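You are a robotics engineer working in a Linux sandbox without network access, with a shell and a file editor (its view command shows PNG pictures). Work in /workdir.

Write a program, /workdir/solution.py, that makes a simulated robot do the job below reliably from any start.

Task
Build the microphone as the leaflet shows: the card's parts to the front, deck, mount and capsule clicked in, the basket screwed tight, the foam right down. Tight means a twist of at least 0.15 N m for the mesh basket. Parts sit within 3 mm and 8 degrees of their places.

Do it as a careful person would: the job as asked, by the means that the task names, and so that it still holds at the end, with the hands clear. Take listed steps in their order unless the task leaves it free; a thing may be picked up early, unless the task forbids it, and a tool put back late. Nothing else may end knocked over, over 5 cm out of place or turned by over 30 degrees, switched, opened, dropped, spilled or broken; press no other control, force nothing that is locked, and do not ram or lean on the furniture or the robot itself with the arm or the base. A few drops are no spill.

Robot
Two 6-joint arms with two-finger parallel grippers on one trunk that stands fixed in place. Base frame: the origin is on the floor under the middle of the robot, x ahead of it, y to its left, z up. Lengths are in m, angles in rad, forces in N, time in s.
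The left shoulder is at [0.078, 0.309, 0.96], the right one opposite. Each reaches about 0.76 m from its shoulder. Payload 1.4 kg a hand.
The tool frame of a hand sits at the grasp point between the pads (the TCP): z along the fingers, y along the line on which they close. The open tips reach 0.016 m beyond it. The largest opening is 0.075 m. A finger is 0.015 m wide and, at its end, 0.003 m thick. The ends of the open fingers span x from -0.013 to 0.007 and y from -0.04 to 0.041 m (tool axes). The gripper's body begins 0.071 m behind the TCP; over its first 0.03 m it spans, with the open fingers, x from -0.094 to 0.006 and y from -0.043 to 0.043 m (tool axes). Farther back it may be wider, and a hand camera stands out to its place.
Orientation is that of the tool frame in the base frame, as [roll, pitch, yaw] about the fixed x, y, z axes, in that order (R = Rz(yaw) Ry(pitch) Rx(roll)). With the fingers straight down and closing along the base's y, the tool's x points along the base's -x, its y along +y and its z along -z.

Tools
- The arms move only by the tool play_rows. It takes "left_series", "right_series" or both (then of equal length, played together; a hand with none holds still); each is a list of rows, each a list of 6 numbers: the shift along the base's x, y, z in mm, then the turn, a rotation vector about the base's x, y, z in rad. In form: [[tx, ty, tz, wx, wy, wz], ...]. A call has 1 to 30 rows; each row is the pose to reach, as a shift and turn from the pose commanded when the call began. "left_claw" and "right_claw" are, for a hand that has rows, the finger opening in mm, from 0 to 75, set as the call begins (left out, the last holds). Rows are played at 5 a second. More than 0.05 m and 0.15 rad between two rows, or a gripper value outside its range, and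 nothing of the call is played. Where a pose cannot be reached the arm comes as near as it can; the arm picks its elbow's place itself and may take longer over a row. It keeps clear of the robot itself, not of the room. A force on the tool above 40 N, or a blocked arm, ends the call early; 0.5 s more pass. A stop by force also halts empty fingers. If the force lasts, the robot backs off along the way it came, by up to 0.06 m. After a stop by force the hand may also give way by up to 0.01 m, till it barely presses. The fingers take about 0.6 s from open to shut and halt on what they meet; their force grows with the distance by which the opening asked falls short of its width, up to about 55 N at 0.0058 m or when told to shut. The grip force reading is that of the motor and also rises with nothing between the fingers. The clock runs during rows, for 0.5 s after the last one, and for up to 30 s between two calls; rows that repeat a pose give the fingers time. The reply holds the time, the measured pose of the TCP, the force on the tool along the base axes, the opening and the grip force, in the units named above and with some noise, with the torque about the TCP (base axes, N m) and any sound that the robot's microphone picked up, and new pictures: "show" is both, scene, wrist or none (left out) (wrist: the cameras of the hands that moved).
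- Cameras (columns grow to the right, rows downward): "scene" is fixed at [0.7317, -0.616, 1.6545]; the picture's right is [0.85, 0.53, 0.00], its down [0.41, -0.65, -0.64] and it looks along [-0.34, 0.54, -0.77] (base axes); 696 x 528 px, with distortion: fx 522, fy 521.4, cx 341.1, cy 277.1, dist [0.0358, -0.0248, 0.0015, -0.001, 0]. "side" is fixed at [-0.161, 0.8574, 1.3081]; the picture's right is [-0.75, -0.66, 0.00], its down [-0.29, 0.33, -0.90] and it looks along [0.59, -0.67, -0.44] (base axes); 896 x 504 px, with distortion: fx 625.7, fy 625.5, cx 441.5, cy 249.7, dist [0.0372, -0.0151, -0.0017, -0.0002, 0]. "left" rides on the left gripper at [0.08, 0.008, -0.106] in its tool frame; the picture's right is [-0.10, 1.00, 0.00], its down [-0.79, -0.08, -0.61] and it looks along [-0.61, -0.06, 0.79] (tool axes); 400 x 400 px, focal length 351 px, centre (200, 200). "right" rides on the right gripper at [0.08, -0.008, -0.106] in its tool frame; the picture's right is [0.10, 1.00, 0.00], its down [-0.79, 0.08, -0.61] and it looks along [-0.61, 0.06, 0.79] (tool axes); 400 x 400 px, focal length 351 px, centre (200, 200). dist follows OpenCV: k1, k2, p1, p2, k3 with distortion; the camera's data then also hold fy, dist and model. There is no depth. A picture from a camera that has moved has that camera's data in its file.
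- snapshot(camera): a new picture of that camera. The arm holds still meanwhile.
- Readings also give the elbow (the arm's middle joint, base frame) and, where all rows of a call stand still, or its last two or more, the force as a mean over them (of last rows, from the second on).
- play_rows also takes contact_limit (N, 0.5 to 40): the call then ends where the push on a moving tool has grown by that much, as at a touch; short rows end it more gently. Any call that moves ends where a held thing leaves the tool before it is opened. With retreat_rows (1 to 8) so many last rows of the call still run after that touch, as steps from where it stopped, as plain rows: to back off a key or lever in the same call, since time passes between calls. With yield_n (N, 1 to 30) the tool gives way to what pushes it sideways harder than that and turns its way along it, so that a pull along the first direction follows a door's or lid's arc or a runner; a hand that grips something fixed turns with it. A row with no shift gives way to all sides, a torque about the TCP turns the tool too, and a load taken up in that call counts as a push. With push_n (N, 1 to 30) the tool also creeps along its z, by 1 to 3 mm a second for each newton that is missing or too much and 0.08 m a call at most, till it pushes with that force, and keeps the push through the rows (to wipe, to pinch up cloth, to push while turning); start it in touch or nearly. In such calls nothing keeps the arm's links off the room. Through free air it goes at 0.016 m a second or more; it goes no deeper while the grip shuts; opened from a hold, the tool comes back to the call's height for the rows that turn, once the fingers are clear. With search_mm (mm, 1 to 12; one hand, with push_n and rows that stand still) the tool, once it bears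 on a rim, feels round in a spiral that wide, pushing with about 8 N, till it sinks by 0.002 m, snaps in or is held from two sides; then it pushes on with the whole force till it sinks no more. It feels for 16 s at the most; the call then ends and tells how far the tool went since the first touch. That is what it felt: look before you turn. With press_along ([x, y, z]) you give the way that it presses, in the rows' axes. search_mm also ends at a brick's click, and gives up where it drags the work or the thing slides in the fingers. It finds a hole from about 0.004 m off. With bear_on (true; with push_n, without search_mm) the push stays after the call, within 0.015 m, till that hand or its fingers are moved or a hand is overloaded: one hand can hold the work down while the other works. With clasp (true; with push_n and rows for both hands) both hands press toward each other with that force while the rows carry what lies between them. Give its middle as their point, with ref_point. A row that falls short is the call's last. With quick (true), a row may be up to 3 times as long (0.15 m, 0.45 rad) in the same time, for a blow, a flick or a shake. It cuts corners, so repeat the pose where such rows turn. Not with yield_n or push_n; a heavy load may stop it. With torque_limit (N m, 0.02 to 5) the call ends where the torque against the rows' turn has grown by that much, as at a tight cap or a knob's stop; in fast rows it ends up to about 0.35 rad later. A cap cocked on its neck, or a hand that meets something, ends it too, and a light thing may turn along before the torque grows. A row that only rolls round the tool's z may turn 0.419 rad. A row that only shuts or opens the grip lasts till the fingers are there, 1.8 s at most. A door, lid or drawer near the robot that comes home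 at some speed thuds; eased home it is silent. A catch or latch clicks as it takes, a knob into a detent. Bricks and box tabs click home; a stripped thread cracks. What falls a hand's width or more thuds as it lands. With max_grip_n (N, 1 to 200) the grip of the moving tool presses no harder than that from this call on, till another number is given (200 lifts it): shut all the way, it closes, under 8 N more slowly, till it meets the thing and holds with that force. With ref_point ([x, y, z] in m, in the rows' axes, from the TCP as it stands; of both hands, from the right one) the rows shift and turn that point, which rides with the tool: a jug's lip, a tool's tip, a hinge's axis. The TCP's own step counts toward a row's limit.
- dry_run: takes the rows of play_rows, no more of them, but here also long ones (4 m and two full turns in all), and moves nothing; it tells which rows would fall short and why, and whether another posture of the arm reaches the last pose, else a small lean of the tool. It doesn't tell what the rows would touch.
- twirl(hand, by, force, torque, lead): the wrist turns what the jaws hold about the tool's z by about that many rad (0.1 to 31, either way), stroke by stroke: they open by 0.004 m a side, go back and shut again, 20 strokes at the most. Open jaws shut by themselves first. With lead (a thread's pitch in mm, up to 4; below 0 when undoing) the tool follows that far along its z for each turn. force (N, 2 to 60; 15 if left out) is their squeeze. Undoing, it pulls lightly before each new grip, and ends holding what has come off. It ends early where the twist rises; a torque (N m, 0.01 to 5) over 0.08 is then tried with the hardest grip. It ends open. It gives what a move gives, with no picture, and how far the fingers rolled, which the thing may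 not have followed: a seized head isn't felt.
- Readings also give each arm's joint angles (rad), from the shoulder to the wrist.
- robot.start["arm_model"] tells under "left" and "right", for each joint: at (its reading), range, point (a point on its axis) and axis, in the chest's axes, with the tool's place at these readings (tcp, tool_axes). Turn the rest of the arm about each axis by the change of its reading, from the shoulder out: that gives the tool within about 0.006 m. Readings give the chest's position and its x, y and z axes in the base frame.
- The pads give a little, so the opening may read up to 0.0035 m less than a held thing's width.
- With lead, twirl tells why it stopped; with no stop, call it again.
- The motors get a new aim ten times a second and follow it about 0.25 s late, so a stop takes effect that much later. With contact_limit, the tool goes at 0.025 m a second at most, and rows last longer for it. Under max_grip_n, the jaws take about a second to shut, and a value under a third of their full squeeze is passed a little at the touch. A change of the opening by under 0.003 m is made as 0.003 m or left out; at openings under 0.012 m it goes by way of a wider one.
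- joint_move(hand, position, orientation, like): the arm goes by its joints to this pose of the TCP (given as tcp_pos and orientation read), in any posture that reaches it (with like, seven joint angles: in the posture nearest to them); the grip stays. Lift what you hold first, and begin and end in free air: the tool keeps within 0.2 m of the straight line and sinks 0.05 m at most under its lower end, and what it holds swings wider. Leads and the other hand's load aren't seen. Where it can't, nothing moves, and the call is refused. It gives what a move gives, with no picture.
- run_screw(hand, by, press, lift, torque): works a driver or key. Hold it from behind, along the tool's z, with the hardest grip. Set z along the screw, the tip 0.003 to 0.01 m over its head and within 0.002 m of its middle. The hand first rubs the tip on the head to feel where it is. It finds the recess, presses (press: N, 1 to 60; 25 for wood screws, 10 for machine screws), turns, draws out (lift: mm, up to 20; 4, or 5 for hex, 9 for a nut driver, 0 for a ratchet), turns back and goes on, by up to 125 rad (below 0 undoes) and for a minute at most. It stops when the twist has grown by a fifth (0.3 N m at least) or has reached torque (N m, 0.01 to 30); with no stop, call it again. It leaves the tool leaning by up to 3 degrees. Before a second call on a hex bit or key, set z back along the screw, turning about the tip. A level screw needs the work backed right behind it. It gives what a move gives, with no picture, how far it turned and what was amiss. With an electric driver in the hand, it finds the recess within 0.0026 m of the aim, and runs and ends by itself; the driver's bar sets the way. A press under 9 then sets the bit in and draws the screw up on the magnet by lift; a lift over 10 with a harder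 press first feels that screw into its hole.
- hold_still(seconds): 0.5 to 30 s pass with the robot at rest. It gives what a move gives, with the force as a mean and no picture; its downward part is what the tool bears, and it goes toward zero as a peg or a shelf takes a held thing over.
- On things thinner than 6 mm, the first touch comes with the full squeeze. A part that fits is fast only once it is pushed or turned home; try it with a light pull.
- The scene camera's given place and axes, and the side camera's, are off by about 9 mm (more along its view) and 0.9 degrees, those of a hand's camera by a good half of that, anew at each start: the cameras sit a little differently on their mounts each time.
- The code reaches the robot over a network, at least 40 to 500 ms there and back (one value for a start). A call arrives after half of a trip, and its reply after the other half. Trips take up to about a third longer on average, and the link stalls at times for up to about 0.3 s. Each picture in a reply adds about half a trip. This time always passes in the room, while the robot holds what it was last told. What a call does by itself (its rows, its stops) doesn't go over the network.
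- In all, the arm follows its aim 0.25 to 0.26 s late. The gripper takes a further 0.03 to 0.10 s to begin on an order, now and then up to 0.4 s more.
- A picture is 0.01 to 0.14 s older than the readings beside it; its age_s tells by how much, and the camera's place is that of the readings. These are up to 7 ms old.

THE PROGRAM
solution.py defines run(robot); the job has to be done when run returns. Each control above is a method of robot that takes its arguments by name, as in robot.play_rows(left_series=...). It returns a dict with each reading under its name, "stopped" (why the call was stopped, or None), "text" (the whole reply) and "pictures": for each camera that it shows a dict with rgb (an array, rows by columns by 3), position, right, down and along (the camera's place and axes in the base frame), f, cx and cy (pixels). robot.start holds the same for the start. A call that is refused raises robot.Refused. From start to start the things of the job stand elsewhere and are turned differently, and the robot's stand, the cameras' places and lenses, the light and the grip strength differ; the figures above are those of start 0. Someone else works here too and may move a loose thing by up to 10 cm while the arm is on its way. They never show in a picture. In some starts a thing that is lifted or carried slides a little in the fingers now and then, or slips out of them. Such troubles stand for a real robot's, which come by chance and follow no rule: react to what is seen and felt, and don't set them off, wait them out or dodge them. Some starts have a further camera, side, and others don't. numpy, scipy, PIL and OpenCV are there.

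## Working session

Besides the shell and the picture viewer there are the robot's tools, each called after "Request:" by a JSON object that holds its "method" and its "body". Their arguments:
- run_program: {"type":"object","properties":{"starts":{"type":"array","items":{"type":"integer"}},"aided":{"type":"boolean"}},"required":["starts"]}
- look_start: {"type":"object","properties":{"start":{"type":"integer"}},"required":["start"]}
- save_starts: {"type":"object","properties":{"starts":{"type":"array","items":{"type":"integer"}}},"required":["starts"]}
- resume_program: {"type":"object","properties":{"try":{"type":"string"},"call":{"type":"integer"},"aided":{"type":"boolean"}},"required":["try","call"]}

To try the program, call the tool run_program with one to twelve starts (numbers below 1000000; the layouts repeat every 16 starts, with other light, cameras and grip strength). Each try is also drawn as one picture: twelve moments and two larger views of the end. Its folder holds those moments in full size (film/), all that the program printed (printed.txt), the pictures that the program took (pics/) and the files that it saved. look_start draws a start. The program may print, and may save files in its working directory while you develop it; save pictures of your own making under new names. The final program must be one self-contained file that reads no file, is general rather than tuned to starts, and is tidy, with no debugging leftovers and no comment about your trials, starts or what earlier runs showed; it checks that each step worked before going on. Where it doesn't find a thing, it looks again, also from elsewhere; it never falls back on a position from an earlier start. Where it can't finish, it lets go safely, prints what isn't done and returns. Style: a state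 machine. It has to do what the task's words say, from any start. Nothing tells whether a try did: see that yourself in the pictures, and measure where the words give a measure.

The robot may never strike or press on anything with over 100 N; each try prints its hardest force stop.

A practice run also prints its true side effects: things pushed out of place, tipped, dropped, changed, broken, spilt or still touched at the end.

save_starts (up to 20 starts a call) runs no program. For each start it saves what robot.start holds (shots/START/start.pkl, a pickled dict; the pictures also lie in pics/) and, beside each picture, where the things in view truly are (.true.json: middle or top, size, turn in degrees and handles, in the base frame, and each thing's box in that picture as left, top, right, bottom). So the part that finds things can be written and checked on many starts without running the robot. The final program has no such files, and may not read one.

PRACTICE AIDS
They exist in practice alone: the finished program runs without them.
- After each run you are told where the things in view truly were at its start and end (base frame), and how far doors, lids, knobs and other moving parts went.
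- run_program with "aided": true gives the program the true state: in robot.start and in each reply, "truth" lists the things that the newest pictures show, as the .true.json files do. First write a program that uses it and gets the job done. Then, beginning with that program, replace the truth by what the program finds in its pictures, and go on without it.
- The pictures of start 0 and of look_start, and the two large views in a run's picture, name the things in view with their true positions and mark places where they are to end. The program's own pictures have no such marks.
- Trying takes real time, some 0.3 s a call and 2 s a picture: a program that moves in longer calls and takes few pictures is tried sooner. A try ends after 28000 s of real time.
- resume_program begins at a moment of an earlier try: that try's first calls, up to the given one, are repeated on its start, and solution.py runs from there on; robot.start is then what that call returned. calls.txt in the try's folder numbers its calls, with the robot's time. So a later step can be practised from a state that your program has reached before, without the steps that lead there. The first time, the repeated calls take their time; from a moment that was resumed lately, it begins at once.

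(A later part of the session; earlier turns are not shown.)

```bash
cd /workdir && cat src/m8_bench.py src/mb_scout.py
```

```text
# ----------------------------------------------------------------------------- the bench

UNSEEN_ROOM = [TABLE_TOP, box_between((0.29, -1, 0), (1.2, 1, 0.9)),
               box_between((0.38, 0.15, 0), (1.2, 1, 1.03)), box_between((0.38, -1, 0), (1.2, -0.4, 1.03))]
BOARD_HULL = [brick(100, 280, (-50, 0)), brick(7, 21, (0, 30)).moved(frame(RACK_PLACE)),
              brick(9, 12, (0, 11.6)).moved(frame(HOLDER_PLACE))]
LEAFLET_HULL = [brick((-8, 4), 213, (-3, 310)).moved(frame((-0.0965, 0, 0), about(Y, 0.52))), brick((-40, 88), 128, (0, 210))]
IN_HAND = np.array([0.003, 0.0005, 0.003, 0.03, 0.08, 0.03])
IN_PLACE = np.array([0.0003, 0.0003, 0.0004, 0.004, 0.004, 0.01])
SEATING = np.array([0.0007, 0.0007, 0.004, 0.03, 0.03, 0.03])
FOOT_SLIDE = np.array([0.002, 0.002, 0.0002, 0.002, 0.002, 0.03])
FROM_AFAR, FROM_NEAR = (14, 7, 4, 2.5), (7, 4, 2.5)
GOOD_CALIBRATION = 0.42


class Match(NamedTuple):
    """How well the pictures bear out a thing's edges and its colours, from 0 to 1, and how many edge points show."""
    edges: float
    points: int
    colours: float

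    @property
    def quality(self):
        return self.edges ** 0.5 * self.colours ** 0.25

    def merit(self):
        return self.edges ** 2 * np.sqrt(self.colours * self.points)


def commonest_colour(rgb):
    """The mean of those pixels whose hue is the commonest."""
    hue = np.log((rgb[:, ::2] + 4.0) / (rgb[:, 1:2] + 4.0))
    alike = np.ones(len(rgb), bool)
    for reach in (0.2, 0.12, 0.08, 0.06, 0.06):
        off = norm(hue - np.median(hue[alike], 0))
        alike = off <= max(reach, off.min())
    return rgb[alike].mean(0)


def colour_agreement(views, things):
    """For each thing, how well the pixels that should show it suit its materials."""
    pixels = COARSE_PIXELS[1::2, 1::2].reshape(-1, 2)
    sums, counts = np.zeros((2, len(things)))
    for view in views:
        _, thing, material, _ = cast(view.rays(pixels), scene_in(view, things))
        hit = thing >= 0
        sums += np.bincount(thing[hit], view.likeness(material[hit], pixels[hit, None], True)[:, 0], len(things))
        counts += np.bincount(thing[hit], minlength=len(things))
    return sums / np.maximum(counts, 1)


class Bench:
    """What is known about the things on the bench, kept up to date from the hands' cameras."""

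    def __init__(self, rig):
        self.rig = rig
        self.tint = {hand: MAT_COLOUR for hand in HANDS}
        self.board = self.leaflet = None
        self.furniture = UNSEEN_ROOM
        self.parts = kit()
        self.foot = self.parts[0]
        self.built = [self.foot]
        self.lost = []
        self.failures = []

    def holder(self, part):
        return next((arm for arm in self.rig.arms.values() if arm.held is part), None)

    def standing(self, without=()):
        """The parts whose places are known and that no hand holds."""
        return [p for p in self.parts if p.pose is not None and p not in without and not self.holder(p)]

    def beneath(self, part):
        """The built parts other than this one."""
        return [other for other in self.built if other is not part]

    def open_clips(self, part):
        """How many of the clips from the foot up to this part have not caught."""
        return sum(bool(other.click) for other in self.parts[:self.parts.index(part) + 1]) - self.rig.clips()

    def microphone(self):
        """All that is built, as one part in the foot's frame."""
        whole = copy.copy(self.foot)
        whole.shape = Shape(*(Solid(MATERIALS[solid.material], transform(inverse(whole.pose) @ part.pose, solid.corners))
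                              for part in self.built for solid in part.shape.solids))
        return whole

    def place(self, part, pose):
        """Note a part's pose; the foot takes along what is built on it."""
        for other in self.built[1:] if part is self.foot else ():
            other.pose = rigid(pose @ inverse(part.pose) @ other.pose)
        part.pose = pose

    def lose(self, part):
        if part not in self.lost:
            self.lost.append(part)

    def blocks(self, without=()):
        """All that is in the way, with room for the lost parts wherever they may have got to."""
        blocks = [block.moved(part.pose) for part in self.standing(without) for block in part.hull]
        for part in (part for part in self.lost if part not in without):
            top = max(p.pose[2, 3] + 2 * p.shape.radius for p in self.built) if part is self.foot else MAT + 0.08
            blocks.append(box_between((*(part.pose[:2, 3] - 0.13), TABLE), (*(part.pose[:2, 3] + 0.13), top)))
        return self.furniture + blocks

    def bystanders(self, part):
        """The blocks of all that a hand has no business to come close to while it moves a part."""
        loose_parts = self.standing([part, *self.built])
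        return self.furniture[2:] + [block.moved(other.pose) for other in loose_parts for block in other.hull]

    def failures_near(self, arm, tools):
        """How many attempts of this arm have gone wrong with its tool in much the same poses."""
        return sum((hand == arm.hand) & (norm((tools - tool)[..., :2, 3]) < 0.015)
                   & ((tools[..., :3, :3] * tool[:3, :3]).sum((-1, -2)) > 1 + 2 * np.cos(0.27)) for hand, tool in self.failures)

    @staticmethod
    def load(arm):
        return arm.held.balls(arm.grip) if arm.held else None

    def body(self, arm, q=None):
        """Balls that cover an arm with what it holds."""
        balls = [finger_balls(arm.opening)[::4], finger_balls(WIDE_OPEN)[::3], hand_balls(arm)]
        balls += [self.load(arm)] * bool(arm.held)
        return placed_balls(arm, arm.joints() if q is None else q, np.vstack(balls))

    def space(self, arm, without=()):
        return Space(arm, self.blocks(without), self.body(self.rig.other(arm)), load=self.load(arm))

    def fixtures(self):
        things = [fixed(self.board, BOARD), fixed(self.board @ frame(RACK_PLACE), RACK),
                  fixed(self.board @ frame(HOLDER_PLACE), HOLDER)]
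        return things if self.leaflet is None else [*things, fixed(self.leaflet, LEAFLET)]

    def finder(self, views, wanted, others=()):
        """A finder for the wanted parts among all that is known."""
        known = self.standing(wanted)
        shelves = [BOARD_HULL[0].moved(self.board)] + [p.hull[0].moved(p.pose) for p in known if p is self.foot]
        return Finder(views, [*self.fixtures(), *others, *(fixed(part.pose, part.shape) for part in known)], shelves)

    def views(self, *arms):
        """New views from these arms, and the stances of both."""
        pictures = self.rig.photograph(*arms)
        stances = {arm: Stance(arm) for arm in self.rig.arms.values()}
        return [View(stances[arm], pictures[arm.hand], self.tint[arm.hand]) for arm in arms], stances

    def find_tints(self, sights):
        """Take the colour that the mat has in each camera, half in the shade, as that camera's tint."""
        pixels = np.transpose(grid(np.arange(4, 400, 8), np.arange(4, LOWEST_ROW, 8)))
        for hand in HANDS:
            own = [(view, things) for view, things, _ in sights if view.stance.arm.hand == hand]
            mat = np.vstack([view.rgb[pixels[:, 1], pixels[:, 0]][cast(view.rays(pixels), scene_in(view, things))[2] == 1]
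                             for view, things in own])
            self.tint[hand] = commonest_colour(mat) * HALF_SHADE if len(mat) > 100 else MAT_COLOUR
            for view, _ in own:
                view.balance(self.tint[hand])

    def calibrate(self, views):
        """Find the mat, and from it and the fingers the arms' errors. Returns the fit and how well it matched."""
        board = loose(find_board(views), BOARD, [0.04, 0.04, 0, 0, 0, 0.08])
        unknowns = [u for view in views for u in view.stance.unknowns] + board.unknowns
        sights = [(view, [board, *view.fingers], []) for view in views]
        Fit([(view, [board], []) for view in views], unknowns, (120, 70))
        for _ in range(4):
            self.find_tints(sights)
            Fit(sights, unknowns, (50, 40, 25, 25))
            self.find_tints(sights)
            fit = Fit(sights, unknowns, (14, 14, 9, 6, 4, 3, 2.5))
            matches = {arm: np.median([[fit.agreement(thing, view)[0] for thing in things]
                                       for view, things, _ in sights if view.stance.arm is arm], 0).min()
                       for arm in self.rig.arms.values()}
            if min(matches.values()) > GOOD_CALIBRATION:
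                break
            min(matches, key=matches.get).errors.value[12:15] = RANDOM.normal(size=3) * ARM_ERROR_SPREAD[12:15]
        self.board = rigid(board.pose())
        return fit, min(matches.values())

    def steady(self, views):
        """Correct the places of these views by the mat."""
        board, *fixtures = self.fixtures()
        Fit([(view, [board, *view.fingers], fixtures) for view in views],
            [u for view in views for u in view.stance.unknowns], FROM_NEAR)
        return views

    def placings(self, stances, spreads):
        """Every part as a thing to fit: in a hand, on the foot, or at rest; spreads gives their freedom."""
        foot_shift = Unknown(spreads.get(self.foot, FOOT_SLIDE))
        things = {}
        for part in self.parts:
            arm = self.holder(part)
            if arm:
                things[part] = stances[arm].carrying(lambda x, grip=arm.grip: small_motion(x) @ grip,
                                                     [Unknown(spreads.get(part, IN_HAND))], part.shape)
            elif part.pose is not None:
                spread = np.zeros(6) if part is self.foot else spreads.get(part, IN_PLACE)
                own = loose(part.pose, part.shape, spread, pivot=part.shape.centre)
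                things[part] = own if part not in self.built else Placed(
                    lambda x, y, place=own.place, foot=self.foot.pose: nudged(foot, x) @ inverse(foot) @ place(y),
                    [foot_shift, *own.unknowns], part.shape)
        return things

    def _match(self, views, stances, parts, spreads, stages):
        """Fit these parts to the views. Returns their matches, the fit, and all parts as fitted things."""
        things = self.placings(stances, spreads)
        board, *fixtures = self.fixtures()
        matched, looking = [things[part] for part in parts], [view.stance for view in views]
        hiding = fixtures + [thing for part, thing in things.items() if part not in parts]
        hiding += [finger for stance in stances.values() if stance not in looking for finger in stance.fingers()]
        traced = [*matched, board, *(finger for view in views for finger in view.fingers)]
        fit = Fit([(view, traced, hiding) for view in views], [u for thing in looking + matched for u in thing.unknowns], stages)
        colours = colour_agreement(views, traced + hiding)
        return {part: Match(*fit.agreement(thing), colour) for part, thing, colour in zip(parts, matched, colours)}, fit, things

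    def _suppose(self, part, pose, stances):
        arm = self.holder(part)
        if arm:
            arm.grip = rigid(inverse(stances[arm].pose()) @ pose)
        else:
            part.pose = rigid(pose)

    def examine(self, arms, parts, spreads=None, stages=FROM_AFAR, trials=()):
        """Look from these arms and correct the poses of these parts. Returns how well each one matched.

        trials are further poses in which the first part may be.
        """
        views, stances = self.views(*arms)
        outcomes = [self._match(views, stances, parts, spreads or {}, stages)]
        if len(trials):
            finder = self.finder(views, parts[:1], [finger for stance in stances.values() for finger in stance.fingers()])
            for pose in finder.likeliest(parts[0], trials):
                self._suppose(parts[0], pose, stances)
                outcomes.append(self._match(views, stances, parts, spreads or {}, stages))
        merits = [matches[parts[0]].merit() for matches, _, _ in outcomes]
        matches, fit, things = outcomes[np.argmax([1.1 * merits[0], *merits[1:]])]
        fit.apply()
        for arm in arms:
            arm.trim = small_motion(stances[arm].unknowns[1].value)
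        for part, thing in things.items():
            self._suppose(part, thing.pose(), stances)
        return matches


# ----------------------------------------------------------------------------- looking round

WORKPLACE = np.array([0.45, -0.06, MAT])
SEARCHED = np.array([[-0.16, -0.42, 0], [0.13, 0.42, 0]])
SEARCH_ORDER = ("foam", "tube", "foot", "card", "basket", "deck", "capsule", "mount")


def in_open_view(cameras, points):
    """Which points each camera pose shows beside and between its fingers, and how far off they are."""
    local = transform(inverse(cameras), points)
    u, v = np.moveaxis(local[..., :2] / np.maximum(local[..., 2:], 1e-3) * 351 + 200, -1, 0)
    inside = (local[..., 2] > 0) & (np.abs(u - 200) < 180) & (v > 20)
    return inside & ((v < 150) | ((np.abs(u - 200) < 70) & (v < 290))), norm(local)


def patch(low, high, step=0.03):
    """Points at the height of the parts, between two corners on the ground."""
    x, y = grid(*(np.linspace(a, b, 2 + int((b - a) / step)) for a, b in zip(low[:2], high[:2])))
    return np.c_[x, y, 0 * x + MAT + 0.02]


class Scout:
    """Searches the bench with the hands' cameras."""

    def __init__(self, hands):
        self.hands, self.bench, self.rig = hands, hands.bench, hands.rig

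    def view_from(self, arm, q):
        self.hands.go(arm, q)
        return self.bench.views(arm)[0]

    def free_arms(self):
        """The arms that hold nothing, one after the other, each with wide fingers and the bench to itself."""
        for arm in self.rig.arms.values():
            if not arm.held:
                self.hands.get_ready(arm)
                yield arm

    def overview(self):
        """One view from high up for each hand."""
        views = []
        for arm in self.free_arms():
            side = np.sign(SHOULDER[arm.hand][1])
            q, sight = camera_poses(arm, WORKPLACE - Y * side * 0.06, (0.42, 0.5), (200, 110), 6000)
            roll = np.abs((arm.pose(q) @ arm.camera_seat())[:, 2, 0])
            cost = roll - 3 * sight @ unit([0.3, -side, -1.1]) + 10 * (self.bench.space(arm).clearance(q) < 0.03)
            views += self.view_from(arm, q[cost.argmin()])
        return views

    def cover(self, points, count, distances=(0.27, 0.42)):
        """So many views for each free hand, which between them show these points."""
        views, seen = [], np.zeros(len(points))
        for arm in self.free_arms():
            own = np.where((points[:, 1] - points[:, 1].mean()) * np.sign(SHOULDER[arm.hand][1]) > -0.05, 1, 0.3)
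            targets = points[RANDOM.choice(len(points), 24, p=own / own.sum())]
            q = np.vstack([camera_poses(arm, target, distances, (200, 95), 300)[0] for target in targets])
            q = q[self.bench.space(arm).clearance(q) > 0.03]
            cameras = arm.pose(q) @ arm.camera_seat()
            shown, far = in_open_view(cameras, points)
            steep = cameras[:, 2, 3:] - points[:, 2] > 0.55 * far
            worth = shown * steep * np.minimum(1, np.mean(distances) / far) ** 4 * own
            for _ in range(count if len(q) else 0):
                best = (24 * worth @ 0.3 ** seen / len(points) - travel(arm.joints(), q)).argmax()
                views += self.view_from(arm, q[best])
                seen += worth[best]
                worth[travel(q[best], q) < 0.08] *= 0.3
        return views

    def nests(self, part):
        """The places off the ground where a part can be."""
        nests = [self.bench.board @ nest for nest in part.nests]
        return np.array(nests + list(part.way_home() if part.base in self.bench.built and part in self.bench.lost else ()))

    def survey(self):
        """Calibrate the arms, and find the furniture and the parts. Returns the parts that remain doubtful."""
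        bench = self.bench
        views = self.overview()
        views += self.cover(transform(find_board(views), patch((-0.13, -0.39), (0.13, 0.39)) - Z * MAT), 5)
        fit, agreement = bench.calibrate(views)
        if agreement <= GOOD_CALIBRATION:
            for arm in self.rig.arms.values():
                arm.errors = Unknown(ARM_ERROR_SPREAD, ARM_ERROR_MEAN)
            raise Trouble("the mat does not show clearly")
        fit.learn(*(arm.errors for arm in self.rig.arms.values()))
        finder = bench.finder(views, bench.parts)
        leaflet = finder.find_leaflet(bench.board)
        if leaflet.agreement > GOOD_MATCH:
            bench.leaflet = leaflet.pose
            finder.accept(LEAFLET, leaflet.pose)
        corners, doubtful = transform(bench.board, SEARCHED)[:, :2], []
        for part in sorted(bench.parts, key=lambda part: SEARCH_ORDER.index(part.name)):
            sighting = finder.find(part, *corners, self.nests(part))
            part.pose = sighting.pose
            if sighting.is_sure():
                finder.accept(part.shape, part.pose)
            else:
                doubtful.append(part)
        tall = UNSEEN_ROOM[2:] if bench.leaflet is None else [block.moved(bench.leaflet) for block in LEAFLET_HULL]
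        bench.furniture = [TABLE_TOP, *(block.moved(bench.board) for block in BOARD_HULL), *finder.devices(bench.board), *tall]
        return doubtful

    def locate(self, part):
        """Search for a part round its last known place, then all over the bench, then round the best guess."""
        bench, place = self.bench, part.middle()
        wanted, sought = (bench.built, bench.microphone()) if part is bench.foot else ([part], part)
        for reach, count in ((0.14, 2), (None, 4), (0.05, 2)):
            low, high = transform(bench.board, SEARCHED * 1.1) if reach is None else (place - reach, place + reach)
            views = bench.steady(self.cover(patch(low, high), count, (0.27, 0.42) if reach is None else (0.2, 0.36)))
            sighting = bench.finder(views, wanted).find(sought, low[:2], high[:2], self.nests(part))
            place = transform(sighting.pose, sought.shape.centre)
            if sighting.is_sure():
                bench.place(part, sighting.pose)
                return
        raise Trouble(f"the {part.name} is nowhere to be seen")

    def face(self, part):
        """Bring the nearer hand's camera to see a part of the microphone from its front or back. Returns that arm."""
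        arm = min(self.rig.arms.values(), key=lambda arm: norm(SHOULDER[arm.hand] - part.middle()))
        self.hands.get_ready(arm)
        other = self.rig.other(arm)
        return self.hands.watch(other, transform(part.home(), part.shape.centre), [other.pose()], self.bench.foot.pose[:3, 0])

    def tell_ends(self, part):
        """Look at both ends of a lying part, to see which one has the mark."""
        blocks, scores = self.bench.blocks([part]), np.zeros(len(part.mark.turns))
        for end in part.pose @ part.mark.turns:
            target, options = transform(end, part.mark.points.mean(0)), []
            for arm in self.rig.arms.values():
                q, sight = camera_poses(arm, target, (0.14, 0.3), (200, 130), 4000)
                eyes = (arm.pose(q) @ arm.camera_seat())[:, :3, 3]
                lines = target + (eyes - target) * np.linspace(0.03, 0.6, 30)[:, None, None]
                open_ = np.min([block.distance(lines).min(0) for block in blocks], 0) > 0.001
                worth = -(sight @ end[:3, 2]) / norm(eyes - target) * open_ * (Space(arm, blocks).clearance(q) > 0.025)
                options += [(worth.max(), arm, q[worth.argmax()])] if len(q) else []
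            worth, arm, q = max(options, key=lambda option: option[0])
            if worth > 1:
                self.hands.get_ready(arm)
                finder = self.bench.finder(self.bench.steady(self.view_from(arm, q)), [part])
                sighting = finder.refine(part.shape, part.pose, AT_REST, FROM_AFAR)
                if sighting.agreement < GOOD_MATCH:
                    raise Lost(part)
                scores += finder.evidence.darkness(part.mark, sighting.pose @ part.mark.turns)
                if np.ptp(scores) > 25:
                    break
        part.pose = part.pose @ part.mark.turns[scores.argmax()]
```

```bash
cd /workdir && cat src/m6_parts.py src/md_job.py
```

```text
# ----------------------------------------------------------------------------- the kit

ALL_ROUND = np.arange(12) * np.pi / 6
ACROSS_WIDTH, ACROSS_FACES = np.array([0.5, -0.5]) * np.pi, np.array([0, np.pi])
TIP_HALF = 0.0068


class Holds(NamedTuple):
    """Tool poses in a part's frame, with the width between the fingers and a penalty for each."""
    poses: np.ndarray
    widths: np.ndarray
    penalties: np.ndarray


def hold_poses(azimuth, tilt, along, height):
    """Tool poses with the middle of the fingertips at a height, and so far beyond the part's axis."""
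    axes = tool_axes(azimuth, tilt)
    tips = np.stack(np.broadcast_arrays(along * np.cos(azimuth), along * np.sin(azimuth), height), -1)
    return frame(tips - axes[..., 2] * FINGER_TIP, axes)


def hold_rows(width, azimuth, tilt, along, height, penalty):
    return [(pose, width / 1e3, penalty) for pose in hold_poses(azimuth, tilt, along, height)]


def from_above(width, azimuths, floor, overlap, penalty=0.0):
    """Holds whose fingers come down to a floor and cover so much of the part above it; lengths in mm."""
    azimuth, tilt = grid(azimuths, np.radians(np.arange(-30, 51, 10)))
    along = overlap / 2e3 * np.tan(tilt - 0.3)
    return hold_rows(width, azimuth, tilt, along, floor / 1e3 + TIP_HALF * np.abs(np.sin(tilt)), penalty)


def from_aside(width, azimuths, height, past, penalty=0.0, sides=(-1, 1)):
    """Holds whose fingers reach so far past the part's axis at a height; lengths in mm."""
    azimuth, side, tilt = grid(azimuths, sides, np.radians(np.arange(50, 111, 10)))
    along = side * (past / 1e3 - TIP_HALF * np.abs(np.cos(tilt)))
    return hold_rows(width, azimuth, side * tilt, along, np.full(len(tilt), height / 1e3), penalty)


def moved(holds, motions, penalty=0.0):
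    """The holds, and their images under motions that leave the gripped faces the same."""
    return holds + [(motion @ pose, width, own + penalty) for motion in motions for pose, width, own in holds]


def post(radius, low, high, pose=np.eye(4)):
    return Block(pose @ frame(Z * (low + high) / 2e3), np.array([radius, radius, (high - low) / 2]) / 1e3, True)


def brick(x, y, z):
    return box_between(*np.transpose([limits(extent) for extent in (x, y, z)]) / 1e3)


def tipped(shape, angle=90, roll=0):
    """The pose of a shape on the ground at the origin, rolled about its axis and then tipped forward; in degrees."""
    pose = turned(X, np.radians(angle)) @ turned(Z, np.radians(roll)) @ frame(-shape.centre)
    return shifted(pose, -Z * transform(pose, shape.corners)[:, 2].min())


class Mark:
    """A dark rectangle in a round face at the top of a part, and the turns that change nothing else; in mm."""

    def __init__(self, half, surround, height, contrast, turns):
        points = np.transpose(grid(*(np.linspace(-a, a, 19) for a in surround), [height]))
        points = points[norm(points[:, :2] / surround) <= 1]
        inside = (np.abs(points[:, :2]) < half).all(1)
        self.points, self.weights = points / 1e3, ~inside / (~inside).sum() - inside / inside.sum()
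        self.area, self.contrast, self.turns = 4e-6 * np.prod(half), contrast, np.array(turns)


class Part:
    """One part of the microphone: how it looks, how to hold it and where it belongs.

    turns lists the poses that leave it unchanged, rests the ways it is laid on level ground, leans the other
    ways it may lie there, nests its places on the board. It sits on its base at the height seat. On the way there it passes the mouths of its guides at
    those heights above the seat, and from engaged downward it stays in them by itself; all three in mm.
    It is gripped with the force squeeze, or only up to its width if that is 0, and clicks in at the force click.
    """

    def __init__(self, name, shape, hull, holds, turns, rests, base=None, seat=0, mouths=(0,), engaged=0, squeeze=25,
                 click=0, weight=0, nests=(), leans=(), mark=None):
        self.name, self.shape, self.hull, self.turns, self.rests = name, shape, hull, np.array(turns), rests
        self.holds = Holds(*map(np.array, zip(*holds)))
        self.base, self.seat, self.mouths, self.engaged = base, seat / 1e3, np.array(mouths) / 1e3, engaged / 1e3
        self.squeeze, self.click, self.weight, self.nests, self.leans, self.mark = squeeze, click, weight, nests, leans, mark
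        self.skin = np.vstack([block.skin() for block in hull])
        self.round = len(turns) > 2
        self.pose = None

    def home(self):
        return self.base.pose @ frame(Z * self.seat)

    def middle(self):
        return transform(self.pose, self.shape.centre)

    def is_guided(self):
        """Whether the part stands in line with its home, no higher than the first of its mouths."""
        if not self.base or self.base.pose is None or self.pose is None:
            return False
        local = inverse(self.home()) @ self.likest(self.pose, self.home())
        return norm(local[:2, 3]) < 0.008 and local[2, 2] > 0.95 and -0.006 < local[2, 3] < self.mouths[0] + 0.004

    def rise(self):
        """How far the part stands above its home."""
        return (inverse(self.home()) @ self.likest(self.pose, self.home()))[2, 3]

    def way_home(self):
        """Poses on the part's way down through its guides."""
        return self.home() @ frame(Z * np.arange(0, self.mouths[0] + 0.003, 0.002)[:, None])

    def balls(self, pose):
        return np.c_[transform(pose, self.skin), np.zeros(len(self.skin))]

    def likest(self, pose, model):
        """The same pose of the part, described as nearly like a model pose as its symmetry allows."""
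        poses = pose @ self.turns
        pose = poses[(poses[:, :3, :3] * model[:3, :3]).sum((1, 2)).argmax()]
        return pose @ turned(Z, heading((inverse(pose) @ model)[:2, 0])) if self.round else pose


def end_for_end(length):
    return frame(Z * length / 1e3, about(X, np.pi))


def kit():
    """The parts in the leaflet's order."""
    standing, half_turns, all_turns = np.eye(4), turned(Z, ACROSS_FACES), turned(Z, ALL_ROUND)
    disc = frame(Z * 0.0273)
    foot = Part("foot", FOOT,
                [post(56, 0, 16.3), post(23, 16.3, 54), *(brick(x, 4.4, (54, 128)) for x in ((13.5, 18.4), (-18.4, -13.5)))],
                from_above(36.8, ACROSS_WIDTH, 98, 24), [standing], [standing], squeeze=55, weight=13.3)
    card = Part("card", CARD, [brick(16, 1.2, (0, 66)), brick(9.6, (-12.4, 0), (12, 43.4))],
                from_above(2.4, ACROSS_FACES, 52, 12) + from_above(32, ACROSS_WIDTH, 42, 20, 0.5)
                + [hold for height in (8, 15, 22, 30, 37, 44)
                   for hold in from_aside(32, ACROSS_WIDTH, height, min(7, 14.8 - height / 4.1), abs(height - 37) / 40)],
                [standing], [tipped(CARD, 104), tipped(CARD, -90)],
                foot, 54, [74], 57, 20, nests=frame(RACK_PLACE, about(Z, ACROSS_WIDTH)),
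                leans=[tipped(CARD, 52), tipped(CARD, 90, 58), tipped(CARD, 90, -58)])
    tube = Part("tube", TUBE, [post(23, 0, 80)],
                moved(from_above(45.8, ALL_ROUND, 54, 24) + from_above(45.8, ALL_ROUND, 65, 13, 1.5)
                      + from_aside(45.8, ALL_ROUND, 56, 12), [end_for_end(79.7)]),
                [*all_turns, *(all_turns @ end_for_end(79.7))], [standing, tipped(TUBE)], foot, 48, [80, 6])
    deck = Part("deck", DECK, [post(23, 0, 15.2), post(19.6, 15.2, 21.6)], from_above(45.6, ALL_ROUND, 8, 8),
                half_turns, [standing], tube, 74, [6], 2, 55, 24,
                leans=[tipped(DECK, 180)], mark=Mark((8.3, 5.8), (10.3, 10.3), 21, 0.4, turned(Z, np.radians(np.arange(-90, 90, 1.5)))))
    mount = Part("mount", MOUNT, [brick(8, 5.5, (0, 29))],
                 from_above(16, ACROSS_WIDTH, 16, 12) + from_above(11, ACROSS_FACES, 16, 12)
                 + moved(from_aside(16, ACROSS_WIDTH, 21, 3.7) + from_aside(11, ACROSS_FACES, 21, 6), [end_for_end(29)]),
                 half_turns, [standing, tipped(MOUNT), tipped(MOUNT, 90, 90)], deck, 10, [12], 5, 50, 18,
                 mark=Mark((4.3, 1.7), (7.5, 4.6), 29, 0.25, [standing, end_for_end(29)]))
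    capsule = Part("capsule", CAPSULE, [post(16, -4.8, 4.8, disc @ turned(X, np.pi / 2)), brick(7, 4.7, (0, 13))],
                   from_above(32, ACROSS_WIDTH, 19, 16) + from_above(9.6, ACROSS_FACES, 24, 16, 0.5)
                   + moved(from_aside(32, ACROSS_WIDTH, 27, 3),
                           disc @ turned(Y, np.radians([-40, -20, 20, 40, 140, 160, 180, 200, 220])) @ inverse(disc), 1.0),
                   half_turns, [tipped(CAPSULE)], mount, 21, [8], 4, 40, 18,
                   nests=[frame(HOLDER_PLACE + Z * 0.0035, about(Z, np.pi / 2))])
    basket = Part("basket", BASKET, [post(23, 0, 70)],
                  from_above(45, ALL_ROUND, 40, 20) + moved(from_aside(45, ALL_ROUND, 42, 12), [end_for_end(66)]),
                  all_turns, [standing, tipped(BASKET)], deck, 16, [59, 5.6], 6.5, 14)
    foam = Part("foam", FOAM, [post(29, 0, 64)], from_above(57.6, ALL_ROUND, 30, 20) + from_aside(57.6, ALL_ROUND, 35, 14),
                all_turns, [standing, tipped(FOAM)], basket, 16, [54], 46, 0)
    return [foot, card, tube, deck, mount, capsule, basket, foam]


# ----------------------------------------------------------------------------- the job

MOST_TROUBLES, MOST_MOVES, MOST_PUSHES, MOST_DARING = 9, 14, 4, 2
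SEATED = 0.0022


class State(enum.Enum):
    SURVEY = "survey"
    LOCATE = "locate"
    CHOOSE = "choose"
    TAKE = "take"
    SET_DOWN = "set_down"
    INSERT = "insert"
    CHECK = "check"
    PUSH_HOME = "push_home"
    TIGHTEN = "tighten"
    NEXT_PART = "next_part"
    RECOVER = "recover"
    FINISH = "finish"
    GIVE_UP = "give_up"


class Job:
    """The state machine. Each state is a method that does one step, checks it and returns the next state."""

    def __init__(self, robot):
        self.robot, self.rig = robot, Rig(robot)
        self.bench = Bench(self.rig)
        self.hands = Hands(self.bench)
        self.scout, self.fitter = Scout(self.hands), Fitter(self.hands)
        self.screwer = Screwer(self.fitter, next(part for part in self.bench.parts if part.shape is BASKET))
        self.to_do = list(self.bench.parts)
        self.site = self.move = self.aim = None
        self.counts = collections.Counter()

    @property
    def part(self):
        return self.to_do[0]

    def run(self, state=State.SURVEY):
        while state:
            try:
                state = getattr(self, state.value)()
            except (Trouble, self.robot.Refused) as trouble:
                print(f"{state.value}: {trouble}")
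                state = self.after(state, trouble)
        print("Not done: " + ", ".join(part.name for part in self.to_do) if self.to_do else "The microphone is built.")

    def after(self, state, trouble):
        """The state that deals with a trouble."""
        if isinstance(trouble, Lost):
            self.bench.lose(trouble.part)
        elif state in (State.TAKE, State.SET_DOWN, State.INSERT):
            self.bench.failures.append((self.move.arm.hand, self.aim))
        self.counts["troubles"] += 1
        if state in (State.FINISH, State.GIVE_UP):
            return state if self.counts["troubles"] < MOST_TROUBLES + 3 else None
        return State.RECOVER if self.counts["troubles"] <= MOST_TROUBLES else State.GIVE_UP

    def survey(self):
        for arm in self.rig.arms.values():
            self.rig.synchronise(arm)
        self.bench.lost = self.scout.survey()
        return State.LOCATE

    def locate(self):
        for part in list(self.bench.lost):
            self.scout.locate(part)
            self.bench.lost.remove(part)
        return State.CHOOSE

    def choose(self):
        part, bench = self.part, self.bench
        if not bench.holder(part):
            if part.is_guided():
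                return State.CHECK
            if part.shape is MOUNT and abs(part.pose[2, 2]) < 0.7:
                self.scout.tell_ends(part)
        self.counts["moves"] += 1
        if part is bench.foot and self.site is None:
            self.site = Chooser(bench, part).building_site()
        for daring in range(MOST_DARING + 1):
            chooser = Chooser(bench, part, daring)
            if part is bench.foot:
                self.move = chooser.toward(self.site) if self.counts["moves"] < 6 else None
            else:
                self.move = chooser.next_move() if self.counts["moves"] <= MOST_MOVES else None
            if not self.move and chooser.holder:
                self.move = chooser.putting_down()
            if self.move:
                return State.TAKE
            if part is bench.foot and not chooser.holder:
                return State.NEXT_PART
        if not bench.holder(part):
            bench.lose(part)
        raise Trouble(f"no hand has a way to move the {part.name}")

    def take(self):
        arm = self.move.arm
        self.aim = self.part.pose @ inverse(self.move.turn) @ self.move.hold
        if arm.held:
            arm.grip = arm.grip @ inverse(self.move.turn)
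        else:
            self.hands.take(self.part, self.move)
            self.hands.lift(arm)
        return State.INSERT if self.move.goal is None else State.SET_DOWN

    def set_down(self):
        self.aim = self.move.goal @ self.move.hold
        self.hands.put(self.move.arm, self.move.goal)
        return State.CHOOSE

    def insert(self):
        self.aim = self.part.home() @ self.move.hold
        self.fitter.insert(self.move.arm, self.move.through)
        return State.CHECK

    def check(self):
        part = self.part
        self.fitter.measure(part, self.scout.face(part))
        if part not in self.bench.built:
            self.bench.built.append(part)
        clipped = self.bench.open_clips(part) <= 0
        if part.shape is BASKET and not (self.counts["tight"] and clipped):
            return State.TIGHTEN if part.rise() < part.engaged + SEATED else State.PUSH_HOME
        return State.NEXT_PART if part.rise() < SEATED and (clipped or not part.click) else State.PUSH_HOME

    def push_home(self):
        part = self.part
        self.counts["pushes"] += 1
        if self.counts["pushes"] > MOST_PUSHES:
            return State.GIVE_UP
        move = Chooser(self.bench, part).straight_home(part.turns[:1]) if part.squeeze else None
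        if move:
            self.hands.take(part, move)
            self.fitter.push_home(move.arm)
            self.hands.let_go(move.arm)
        else:
            self.fitter.tamp(part)
        return State.CHECK

    def tighten(self):
        self.screwer.tighten()
        self.counts["tight"] = 1
        return State.CHECK

    def next_part(self):
        self.to_do.pop(0)
        self.counts.clear()
        self.bench.failures.clear()
        return State.CHOOSE if self.to_do else State.FINISH

    def recover(self):
        for arm in self.rig.arms.values():
            self.hands.come_clear(arm)
        return State.SURVEY if self.bench.foot.pose is None else State.LOCATE

    def finish(self):
        for arm in self.rig.arms.values():
            self.hands.park(arm)

    def give_up(self):
        for arm in self.rig.arms.values():
            self.hands.come_clear(arm)
            if arm.held:
                self.hands.lay_down(arm)
        return State.FINISH


def run(robot):
    Job(robot).run()
```

```bash
cd /workdir && cat src/ma_hands.py src/mc_fitter.py
```

```text
# ----------------------------------------------------------------------------- handling

SOFT_GRIP = 0.0035
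GOOD_MATCH = 0.5
PARKED = {hand: frame((0.24, 0.38 * np.sign(SHOULDER[hand][1]), 1.0), tool_axes(0, 0.1)) for hand in HANDS}


class Lost(Trouble):
    """A part is not where it was thought to be."""

    def __init__(self, part):
        super().__init__(f"the {part.name} is not where it was expected")
        self.part = part


class Hands:
    """Moves the arms about, and picks parts up and puts them down."""

    def __init__(self, bench):
        self.bench, self.rig = bench, bench.rig

    def go(self, arm, q, clear_way=True):
        """Move by a free route; the other arm makes way if it has to."""
        route = self.bench.space(arm).route(arm.joints(), q)
        if route is None and clear_way:
            self.park(self.rig.other(arm))
            route = self.bench.space(arm).route(arm.joints(), q)
        if route is None:
            raise Trouble("there is no free route")
        self.rig.follow(arm, sampled(route, 0.025 if arm.held else 0.04))
        self.check_grip(arm)

    def reach(self, arm, pose):
        self.go(arm, arm.joints_for(pose))

    def park(self, arm):
        q = arm.solve(PARKED[arm.hand])[0]
        if travel(arm.joints(), q) > 0.03:
            self.go(arm, q, clear_way=False)
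        if not arm.held and arm.opening < WIDE_OPEN - 0.005:
            self.rig.grip(arm, WIDE_OPEN)

    def get_ready(self, arm, opening=WIDE_OPEN):
        """Give an empty hand the bench to itself, and set its fingers where there is room to."""
        self.park(self.rig.other(arm))
        if Space(arm, self.bench.blocks(), opening=min(opening, WIDE_OPEN)).clearance(arm.joints()[None])[0] < 0.003:
            self.park(arm)
        if abs(arm.opening - opening) > 0.003:
            self.rig.grip(arm, opening)

    def withdraw(self, arm, distance=0.04):
        """Draw the open fingers away from what lies between them."""
        pose = arm.pose()
        ways = unit([Z - pose[:3, 2], Z - 3 * pose[:3, 2], -pose[:3, 2], Z, Z - X, 0.3 * Z - X])
        for goal in shifted(pose, np.vstack([ways, ways / 2]) * distance):
            if arm.solve(goal)[1] > -0.01:
                self.rig.glide(arm, goal, 0.007)
                return

    def watch(self, arm, point, poses, across):
        """Bring the other hand's camera to see a point from aside and across a direction, clear of this arm at these poses."""
        watcher = self.rig.other(arm)
        q, sight = camera_poses(watcher, point, (0.17, 0.3), (200, 150), 5000)
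        eyes = (watcher.pose(q) @ watcher.camera_seat())[:, :3, 3]
        bodies = [self.bench.body(arm, arm.solve(pose)[0]) for pose in poses]
        other = tuple(np.concatenate(part) for part in zip(*bodies))
        cost = (8 * norm(eyes - point) + 2.5 * (unit(sight[:, :2]) @ unit(across[:2])) ** 2 + 4 * (sight[:, 2] + 0.42) ** 2
                + 0.5 * travel(watcher.joints(), q))
        space = Space(watcher, self.bench.blocks(), other)
        for rows in np.array_split(np.argsort(cost), 1 + len(q) // 200):
            gaps = space.clearance(q[rows])
            if np.any(gaps > 0.028):
                self.go(watcher, q[rows[np.where(gaps > 0.028, cost[rows] - 15 * gaps, np.inf).argmin()]], clear_way=False)
                return watcher
        raise Trouble("the other hand finds no place to look from")

    @staticmethod
    def is_gripping(arm):
        return arm.opening > 0.4 * min(arm.width, 0.012)

    def check_grip(self, arm):
        """Make sure that the fingers have not closed on nothing."""
        if arm.held and not self.is_gripping(arm):
            raise Trouble(f"the {arm.held.name} slipped out")

    def opening_for(self, arm, part, tool, width):
        """The widest opening for the fingers that the things round a part allow."""
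        q = arm.solve(backed_off(tool, np.array([[0], [0.015]])))[0]
        spares = np.array([LOOKING_OPENING, 0.014, 0.01, SPARE_OPENING])
        gaps = np.array([Space(arm, self.bench.blocks([part]), opening=min(width + spare, WIDE_OPEN)).clearance(q).min()
                         for spare in spares])
        return width + spares[np.argmax(gaps >= np.minimum(0.3 * spares, gaps[-1] - 0.0003))]

    def take(self, part, move):
        """Grip a part with the hold chosen for a move."""
        arm, bench = move.arm, self.bench
        self.get_ready(arm, move.width + LOOKING_OPENING)
        part.pose = part.pose @ inverse(move.turn)
        self.reach(arm, backed_off(part.pose @ move.hold, STANDOFF))
        if part.is_guided():
            seen = bench.examine([arm], [part, *bench.beneath(part)], {part: SEATING})
        else:
            seen = bench.examine([arm], [part], {part: AT_REST})
        if seen[part].quality < GOOD_MATCH:
            raise Lost(part)
        tool = part.pose @ move.hold
        opening = self.opening_for(arm, part, tool, move.width)
        self.rig.grip(arm, opening)
        self.rig.glide(arm, backed_off(tool, 0.018))
        self.rig.settle(arm, backed_off(tool, 0.016), Z * 0.01, 0.001)
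        self.rig.glide(arm, backed_off(tool, 0.001), 0.004)
        there = self.rig.settle(arm, tool, Z * 0.01, 0.0008) < 0.004
        grip = inverse(arm.pose()) @ part.pose
        if there:
            self.rig.grip(arm, 0 if part.squeeze else move.width - SOFT_GRIP, part.squeeze or 200)
        if not there or part.squeeze and abs(arm.opening - move.width + 0.0009) > min(0.004, 0.4 * move.width):
            self.rig.grip(arm, opening)
            self.withdraw(arm)
            raise Lost(part) if there else Trouble(f"the fingers do not get round the {part.name}")
        arm.held, arm.width = part, arm.opening
        arm.grip = shifted(grip, -Y * transform(grip, move.hold[:3, 3])[1])

    def lift(self, arm, height=LIFT):
        arm.burden = 1.1 * arm.held.weight
        self.rig.glide(arm, shifted(arm.pose(), Z * height), 0.006, free=False)
        arm.burden = arm.held.weight
        self.check_grip(arm)

    def find_in_hand(self, arm, arms=None):
        """Measure how the part sits in the hand, also after it has slid. Returns whether it shows there."""
        part, arms, grip = arm.held, arms or [arm], arm.grip
        if self.bench.examine(arms, [part])[part].quality > 0.65:
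            return True
        x, z, turn = grid(np.linspace(-0.016, 0.016, 9), np.linspace(-0.016, 0.016, 9), np.linspace(-0.6, 0.6, 9))
        slides = frame(Z * 0.01) @ frame(np.c_[x, 0 * x, z], about(Y, turn)) @ frame(-Z * 0.01)
        shows = self.bench.examine(arms, [part], trials=arm.pose() @ slides @ grip)[part].quality > 0.4
        arm.grip = arm.grip if shows else grip
        return shows

    def let_go(self, arm, play=RELEASE_OPENING):
        part = arm.held
        self.rig.relax(arm)
        part.pose = arm.pose() @ arm.grip
        self.rig.grip(arm, arm.opening + play + 0.001)
        arm.held = None
        self.withdraw(arm)

    def put(self, arm, pose):
        """Set the held part down."""
        part = arm.held
        self.reach(arm, shifted(pose @ inverse(arm.grip), Z * 0.025))
        if part is not self.bench.foot:
            self.find_in_hand(arm)
        tool = pose @ inverse(arm.grip)
        self.rig.glide(arm, shifted(tool, Z * 0.008), 0.005)
        self.rig.settle(arm, shifted(tool, Z * 0.006), arm.grip[:3, 3], 0.002, 3)
        self.rig.glide(arm, shifted(tool, -Z * 0.003), 0.002, free=False)
        self.let_go(arm)
        part.pose = frame((*part.pose[:2, 3], pose[2, 3]), pose[:3, :3])
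        if self.bench.examine([arm], [part], {part: AT_REST * [1, 1, 1, 1, 1, 1.5]}, (25, *FROM_AFAR))[part].quality < GOOD_MATCH:
            raise Lost(part)

    def lay_down(self, arm):
        """Get rid of the held part at a near place on the mat."""
        move = Chooser(self.bench, arm.held).putting_down()
        if move is None:
            raise Trouble(f"there is no place to put the {arm.held.name}")
        self.put(arm, move.goal)

    def come_clear(self, arm):
        """After a trouble: see what the hand still holds, and raise it from whatever it is near."""
        if not arm.burden:
            self.rig.relax(arm)
        part, shows = arm.held, True
        if part:
            shows = self.is_gripping(arm) and (part is self.bench.foot or self.find_in_hand(arm))
            part.pose = arm.pose() @ arm.grip
            if not self.is_gripping(arm) or not (shows or part.squeeze):
                arm.held, arm.burden = None, 0.0
                self.bench.lose(part)
        if arm.held and part.is_guided():
            if part.rise() < part.engaged + 0.002:
                self.let_go(arm)
            else:
                self.lift(arm, part.mouths[0] + HOVER - part.rise())
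        space = self.bench.space(arm, self.bench.lost)
        exits = [q for q in space.exits(arm.joints()) if space.is_free(arm.joints(), q, 0.01)]
        if exits and arm.pose()[2, 3] < MAT + 0.13:
            self.rig.follow(arm, sampled([arm.joints(), max(exits, key=lambda q: arm.pose(q)[2, 3])], 0.015))
        if arm.held and not shows:
            self.lay_down(arm)


# ----------------------------------------------------------------------------- fitting parts

CLICK_FORCES = np.array([18, 21, 24, 28, 32])


def pushing(forces, lever):
    """Wrenches at the TCP for downward forces that act at the end of a lever from it."""
    down = -Z * np.asarray(forces, float)[..., None]
    return np.concatenate(np.broadcast_arrays(down, np.cross(lever, down)), -1)


class Fitter:
    """Puts parts into the microphone with one hand, while the other hand's camera watches."""

    def __init__(self, hands):
        self.hands, self.bench, self.rig = hands, hands.bench, hands.rig

    @staticmethod
    def height(arm):
        """How far the held part is above its home."""
        return (inverse(arm.held.home()) @ arm.pose() @ arm.grip)[2, 3]

    @staticmethod
    def tool_for(arm, rise):
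        """The tool's pose that has the held part so far above its home."""
        return arm.held.home() @ frame(Z * rise) @ inverse(arm.grip)

    @staticmethod
    def pitched(arm, q, rise):
        """Joint angles from which the held part is higher by the shoulder's pitch alone."""
        return q + np.multiply.outer(rise / jacobian(q, arm.grip[:3, 3])[2, 1], np.eye(6)[1])

    def look(self, arm, stages=FROM_NEAR):
        """Measure the held part against the microphone with both cameras."""
        self.hands.check_grip(arm)
        arms, part, stack = [arm, self.rig.other(arm)], arm.held, self.bench.beneath(arm.held)
        grip = arm.grip
        seen = self.bench.examine(arms, [part, *stack], stages=stages)
        if np.average([seen[p].quality for p in stack], weights=[seen[p].points + 1 for p in stack]) < GOOD_MATCH:
            raise Lost(self.bench.foot)
        if seen[part].quality < 0.6:
            if not self.hands.find_in_hand(arm, arms):
                raise Trouble(f"the {part.name} does not show in the hand")
            self.bench.examine(arms, [part, *stack], stages=FROM_NEAR)
        slide = difference(arm.grip, grip)
        if norm(slide[:3]) > 0.008 or norm(slide[3:]) > 0.15:
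            raise Trouble(f"the {part.name} has slid in the fingers")

    def hover(self, arm, low):
        """Bring the held part over the microphone, and the other hand to watch it go down so low."""
        part = arm.held
        hover, lowest = self.tool_for(arm, part.mouths[0] + HOVER), self.tool_for(arm, low)
        self.hands.reach(arm, hover)
        mouth = transform(part.home(), Z * part.mouths[0])
        self.hands.watch(arm, mouth, [hover, lowest, backed_off(lowest, 0.04), shifted(lowest, -Z * 0.04)],
                         mouth - transform(hover, arm.camera_seat()[:3, 3]))
        self.look(arm, FROM_AFAR)

    def align(self, arm, mouth):
        """Bring the held part to where the shoulder's pitch alone takes it into a mouth at that height."""
        def above(rise):
            return arm.pose(self.pitched(arm, arm.joints_for(self.tool_for(arm, mouth)), rise))

        self.rig.glide(arm, above(0.005), 0.004)
        for _ in range(4):
            self.rig.settle(arm, above(0.004), arm.grip[:3, 3], 0.0004, upright=0.25)
            self.look(arm)
            miss = difference(above(self.height(arm) - mouth) @ arm.grip, arm.pose() @ arm.grip)
            if norm(miss[:2]) < 0.0007 and norm(miss[3:]) < 0.035:
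                return
        if norm(miss[:2]) > 0.003 or norm(miss[3:]) > 0.1:
            raise Trouble(f"the {arm.held.name} does not come into line")

    def sink(self, arm, rise):
        """Lower the held part to a height without moving it aside."""
        drop = rise - self.height(arm)
        steps = np.linspace(0, drop, 3 + int(abs(drop) / 0.002))[1:]
        self.rig.follow(arm, self.pitched(arm, arm.joints(), steps), free=False)

    def enter(self, arm, mouth):
        """Try to get the held part into a mouth at that height."""
        for _ in range(4):
            self.align(arm, mouth)
            self.sink(arm, mouth - 0.006)
            for force in (0, 3, 6):
                if force:
                    self.press(arm, force)
                if self.height(arm) < mouth - 0.0022 - 0.0001 * force:
                    return True
            self.rig.relax(arm)
            self.sink(arm, mouth + 0.004)
        return False

    def lower(self, arm, rise):
        """Slide the held part down its guides to a height, or until it stops."""
        while (left := self.height(arm) - rise) > 0.002:
            self.rig.glide(arm, self.tool_for(arm, rise + max(left - 0.012, 0)), 0.004, free=False)
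            if self.height(arm) - rise > left - 0.001:
                return

    def press(self, arm, force):
        """Push the held part straight down for a moment."""
        forces = force * np.array([0.3, 0.55, 0.75, 0.9, 1, 1, 1, 0.7, 0.35, 0])
        self.rig.follow(arm, [arm.joints()] * len(forces), pushing(forces, arm.pose()[:3, :3] @ arm.grip[:3, 3]))

    def click(self, arm, part, topmost):
        """Grip a part and push it ever harder, till all the clips up to the topmost part have caught."""
        for force in CLICK_FORCES[CLICK_FORCES >= part.click]:
            if self.bench.open_clips(topmost) > 0:
                self.rig.grip(arm, 0, max(part.squeeze, 2 * force))
                self.press(arm, force)

    def push_home(self, arm):
        """Push the held part to its seat."""
        part = arm.held
        self.lower(arm, 0.002 if part.click else part.engaged)
        self.press(arm, 6 if part.click else 3)
        if part.click:
            self.click(arm, part, part)

    def insert(self, arm, through):
        """Bring the held part into its guides, and with through right down to its seat. Ends with it let go."""
        part = arm.held
        low = 0.0 if through else part.engaged
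        self.hover(arm, low)
        if not self.enter(arm, part.mouths[0]):
            raise Trouble(f"the {part.name} does not go in")
        for mouth in part.mouths[1:]:
            self.lower(arm, mouth + 0.006)
            if mouth < part.engaged:
                self.align(arm, mouth)
                self.sink(arm, part.engaged)
            elif not self.enter(arm, mouth):
                self.sink(arm, mouth - 0.002)
        if through and part.click:
            self.push_home(arm)
        else:
            self.lower(arm, part.engaged)
            if part.click:
                self.press(arm, 3)
        self.hands.let_go(arm)

    def measure(self, part, arm):
        """See how far down its guides a part has gone."""
        seen = self.bench.examine([arm], [part, *self.bench.beneath(part)], {part: SEATING}, FROM_AFAR, part.way_home())
        if seen[part].quality < GOOD_MATCH or not part.is_guided():
            raise Lost(part)
        part.pose = part.likest(part.pose, part.home())

    def tamp(self, part):
        """Press a part down by its top, with the fingertips."""
        arm, tool = Chooser(self.bench, part).tamping()
        self.hands.get_ready(arm, TAMPING_OPENING)
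        self.hands.reach(arm, shifted(tool, Z * 0.03))
        self.rig.glide(arm, shifted(tool, Z * 0.004))
        self.rig.settle(arm, shifted(tool, Z * 0.003), Z * FINGER_TIP, 0.001)
        force = 2
        while force < 11 and (drop := tool[2, 3] - arm.pose()[2, 3]) < part.rise() + 0.003:
            push = pushing(force, tool[:3, :3] @ [TIP_HALF, 0, FINGER_TIP])
            self.rig.follow(arm, [arm.joints_for(shifted(tool, -Z * (drop + 0.002)))], push)
            force += 2 * (tool[2, 3] - arm.pose()[2, 3] < drop + 0.002)
        self.rig.relax(arm)
        self.rig.glide(arm, shifted(tool, Z * 0.02))


# ----------------------------------------------------------------------------- screwing the basket down

FREE_TWIST, RISING_TWIST, TIGHT_TWIST = 0.008, 0.01, 0.028
FREE_TURN, LONGEST_TURN, MOST_STROKES = 17.8, 32, 45


class Screwer:
    """Turns the basket stroke by stroke. The soft joints fall short of a turn in proportion to the twist."""

    def __init__(self, fitter, basket):
        self.fitter, self.hands, self.bench, self.rig = fitter, fitter.hands, fitter.bench, fitter.rig
        self.basket, self.width = basket, basket.holds.widths[0]
        self.turned, self.shortfalls = 0.0, [FREE_TWIST] * 3

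    def excess(self):
        """How much more the last step fell short than one on the free thread."""
        return self.shortfalls[-1] - min(np.median(self.shortfalls), 2 * FREE_TWIST)

    def is_near_seat(self):
        return self.turned > FREE_TURN or self.excess() > RISING_TWIST

    def twist(self, arm, first, last, push):
        """Turn the hand slowly clockwise round the basket's axis, from wherever the basket has drawn it."""
        def turn(angles):
            return frame(axis) @ turned(Z, -angles) @ frame(-axis) @ arm.pose()

        axis = self.basket.pose[:3, 3]
        rows = 3 + int(np.abs(arm.joints_for(turn(last)) - arm.joints())[:5].max() / 0.025)
        tools = turn(np.linspace(first, last, rows + 1)[1:])
        self.rig.follow(arm, arm.joints_for(tools), pushing(push, axis - tools[:, :3, 3]))

    def stroke(self, arm, length):
        """Grip the basket, turn it by up to so much and let go. Returns whether it has become tight.

        A deck that jumps out of its clip turns along; it is turned back, and mostly catches again as the fingers open.
        """
        careful, clips, behind, tight = self.is_near_seat(), self.rig.clips(), 0.0, False
        step, squeeze, push = (0.04, 25, 12) if careful else (2 * STROKE_STEP, 14, 8)
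        self.rig.grip(arm, 0, squeeze)
        if abs(arm.opening - self.width) > 0.005:
            raise Trouble("the fingers missed the basket")
        for _ in range(int(length / step + 0.01)):
            before = arm.pose()
            self.twist(arm, behind, behind + step, push)
            went = difference(before, arm.pose())[5]
            if self.rig.clips() < clips:
                self.twist(arm, 0, step / 2 - went - FREE_TWIST, push)
                break
            self.turned, behind = self.turned + went, behind + step - went
            self.shortfalls.append(behind)
            tight = careful and self.excess() >= TIGHT_TWIST
            if tight or careful != self.is_near_seat():
                break
        self.rig.relax(arm)
        self.rig.grip(arm, self.width + STROKE_OPENING, rows=3)
        return tight

    def refasten(self, arm, tool):
        """Press the deck back into its clip, with the fingers reaching down past the basket to its ring."""
        deck = self.basket.base
        low = shifted(tool, Z * (deck.pose[2, 3] + 0.008 - transform(tool, [TIP_HALF, 0, FINGER_TIP])[2]))
        self.rig.glide(arm, low, 0.005)
        self.rig.settle(arm, low, Z * 0.01, 0.0007)
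        arm.grip = inverse(arm.pose()) @ deck.pose
        self.fitter.click(arm, deck, self.basket)
        self.rig.relax(arm)
        self.rig.grip(arm, self.width + STROKE_OPENING, rows=3)
        self.rig.glide(arm, tool, 0.005)
        if self.bench.open_clips(self.basket) > 0:
            raise Trouble("the deck does not go back into its clip")

    def swing(self, arm, tools, goal):
        """Move the open hand along a stroke to the pose with that number."""
        path = arm.joints_for(tools)
        here = travel(arm.joints(), path).argmin()
        self.rig.follow(arm, path[np.linspace(here, goal, abs(here - goal) + 1).round().astype(int)])

    def tighten(self):
        """Screw the basket down until the twist shows it to be tight."""
        basket = self.basket
        arm, holds = Chooser(self.bench, basket).screwing_stroke()
        if arm is None:
            raise Trouble("no hand can turn the basket")
        middle, tight = len(holds) // 2, False
        self.hands.get_ready(arm, self.width + LOOKING_OPENING)
        self.hands.reach(arm, backed_off(shifted(holds[middle], basket.pose[:3, 3]), STANDOFF))
        self.fitter.measure(basket, arm)
        tools = shifted(holds, basket.pose[:3, 3])
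        self.rig.glide(arm, tools[middle])
        for _ in range(MOST_STROKES):
            if self.bench.open_clips(basket) > 0:
                self.swing(arm, tools, middle)
                self.refasten(arm, tools[middle])
            if tight or self.turned > LONGEST_TURN:
                break
            self.swing(arm, tools, 0)
            self.rig.settle(arm, tools[0], tolerance=0.0007, tries=3)
            tight = self.stroke(arm, (len(tools) - 1) * STROKE_STEP)
        self.swing(arm, tools, middle)
        self.hands.withdraw(arm)
        if not tight:
            self.turned = 0.0
            raise Trouble("the basket does not get tight")
```

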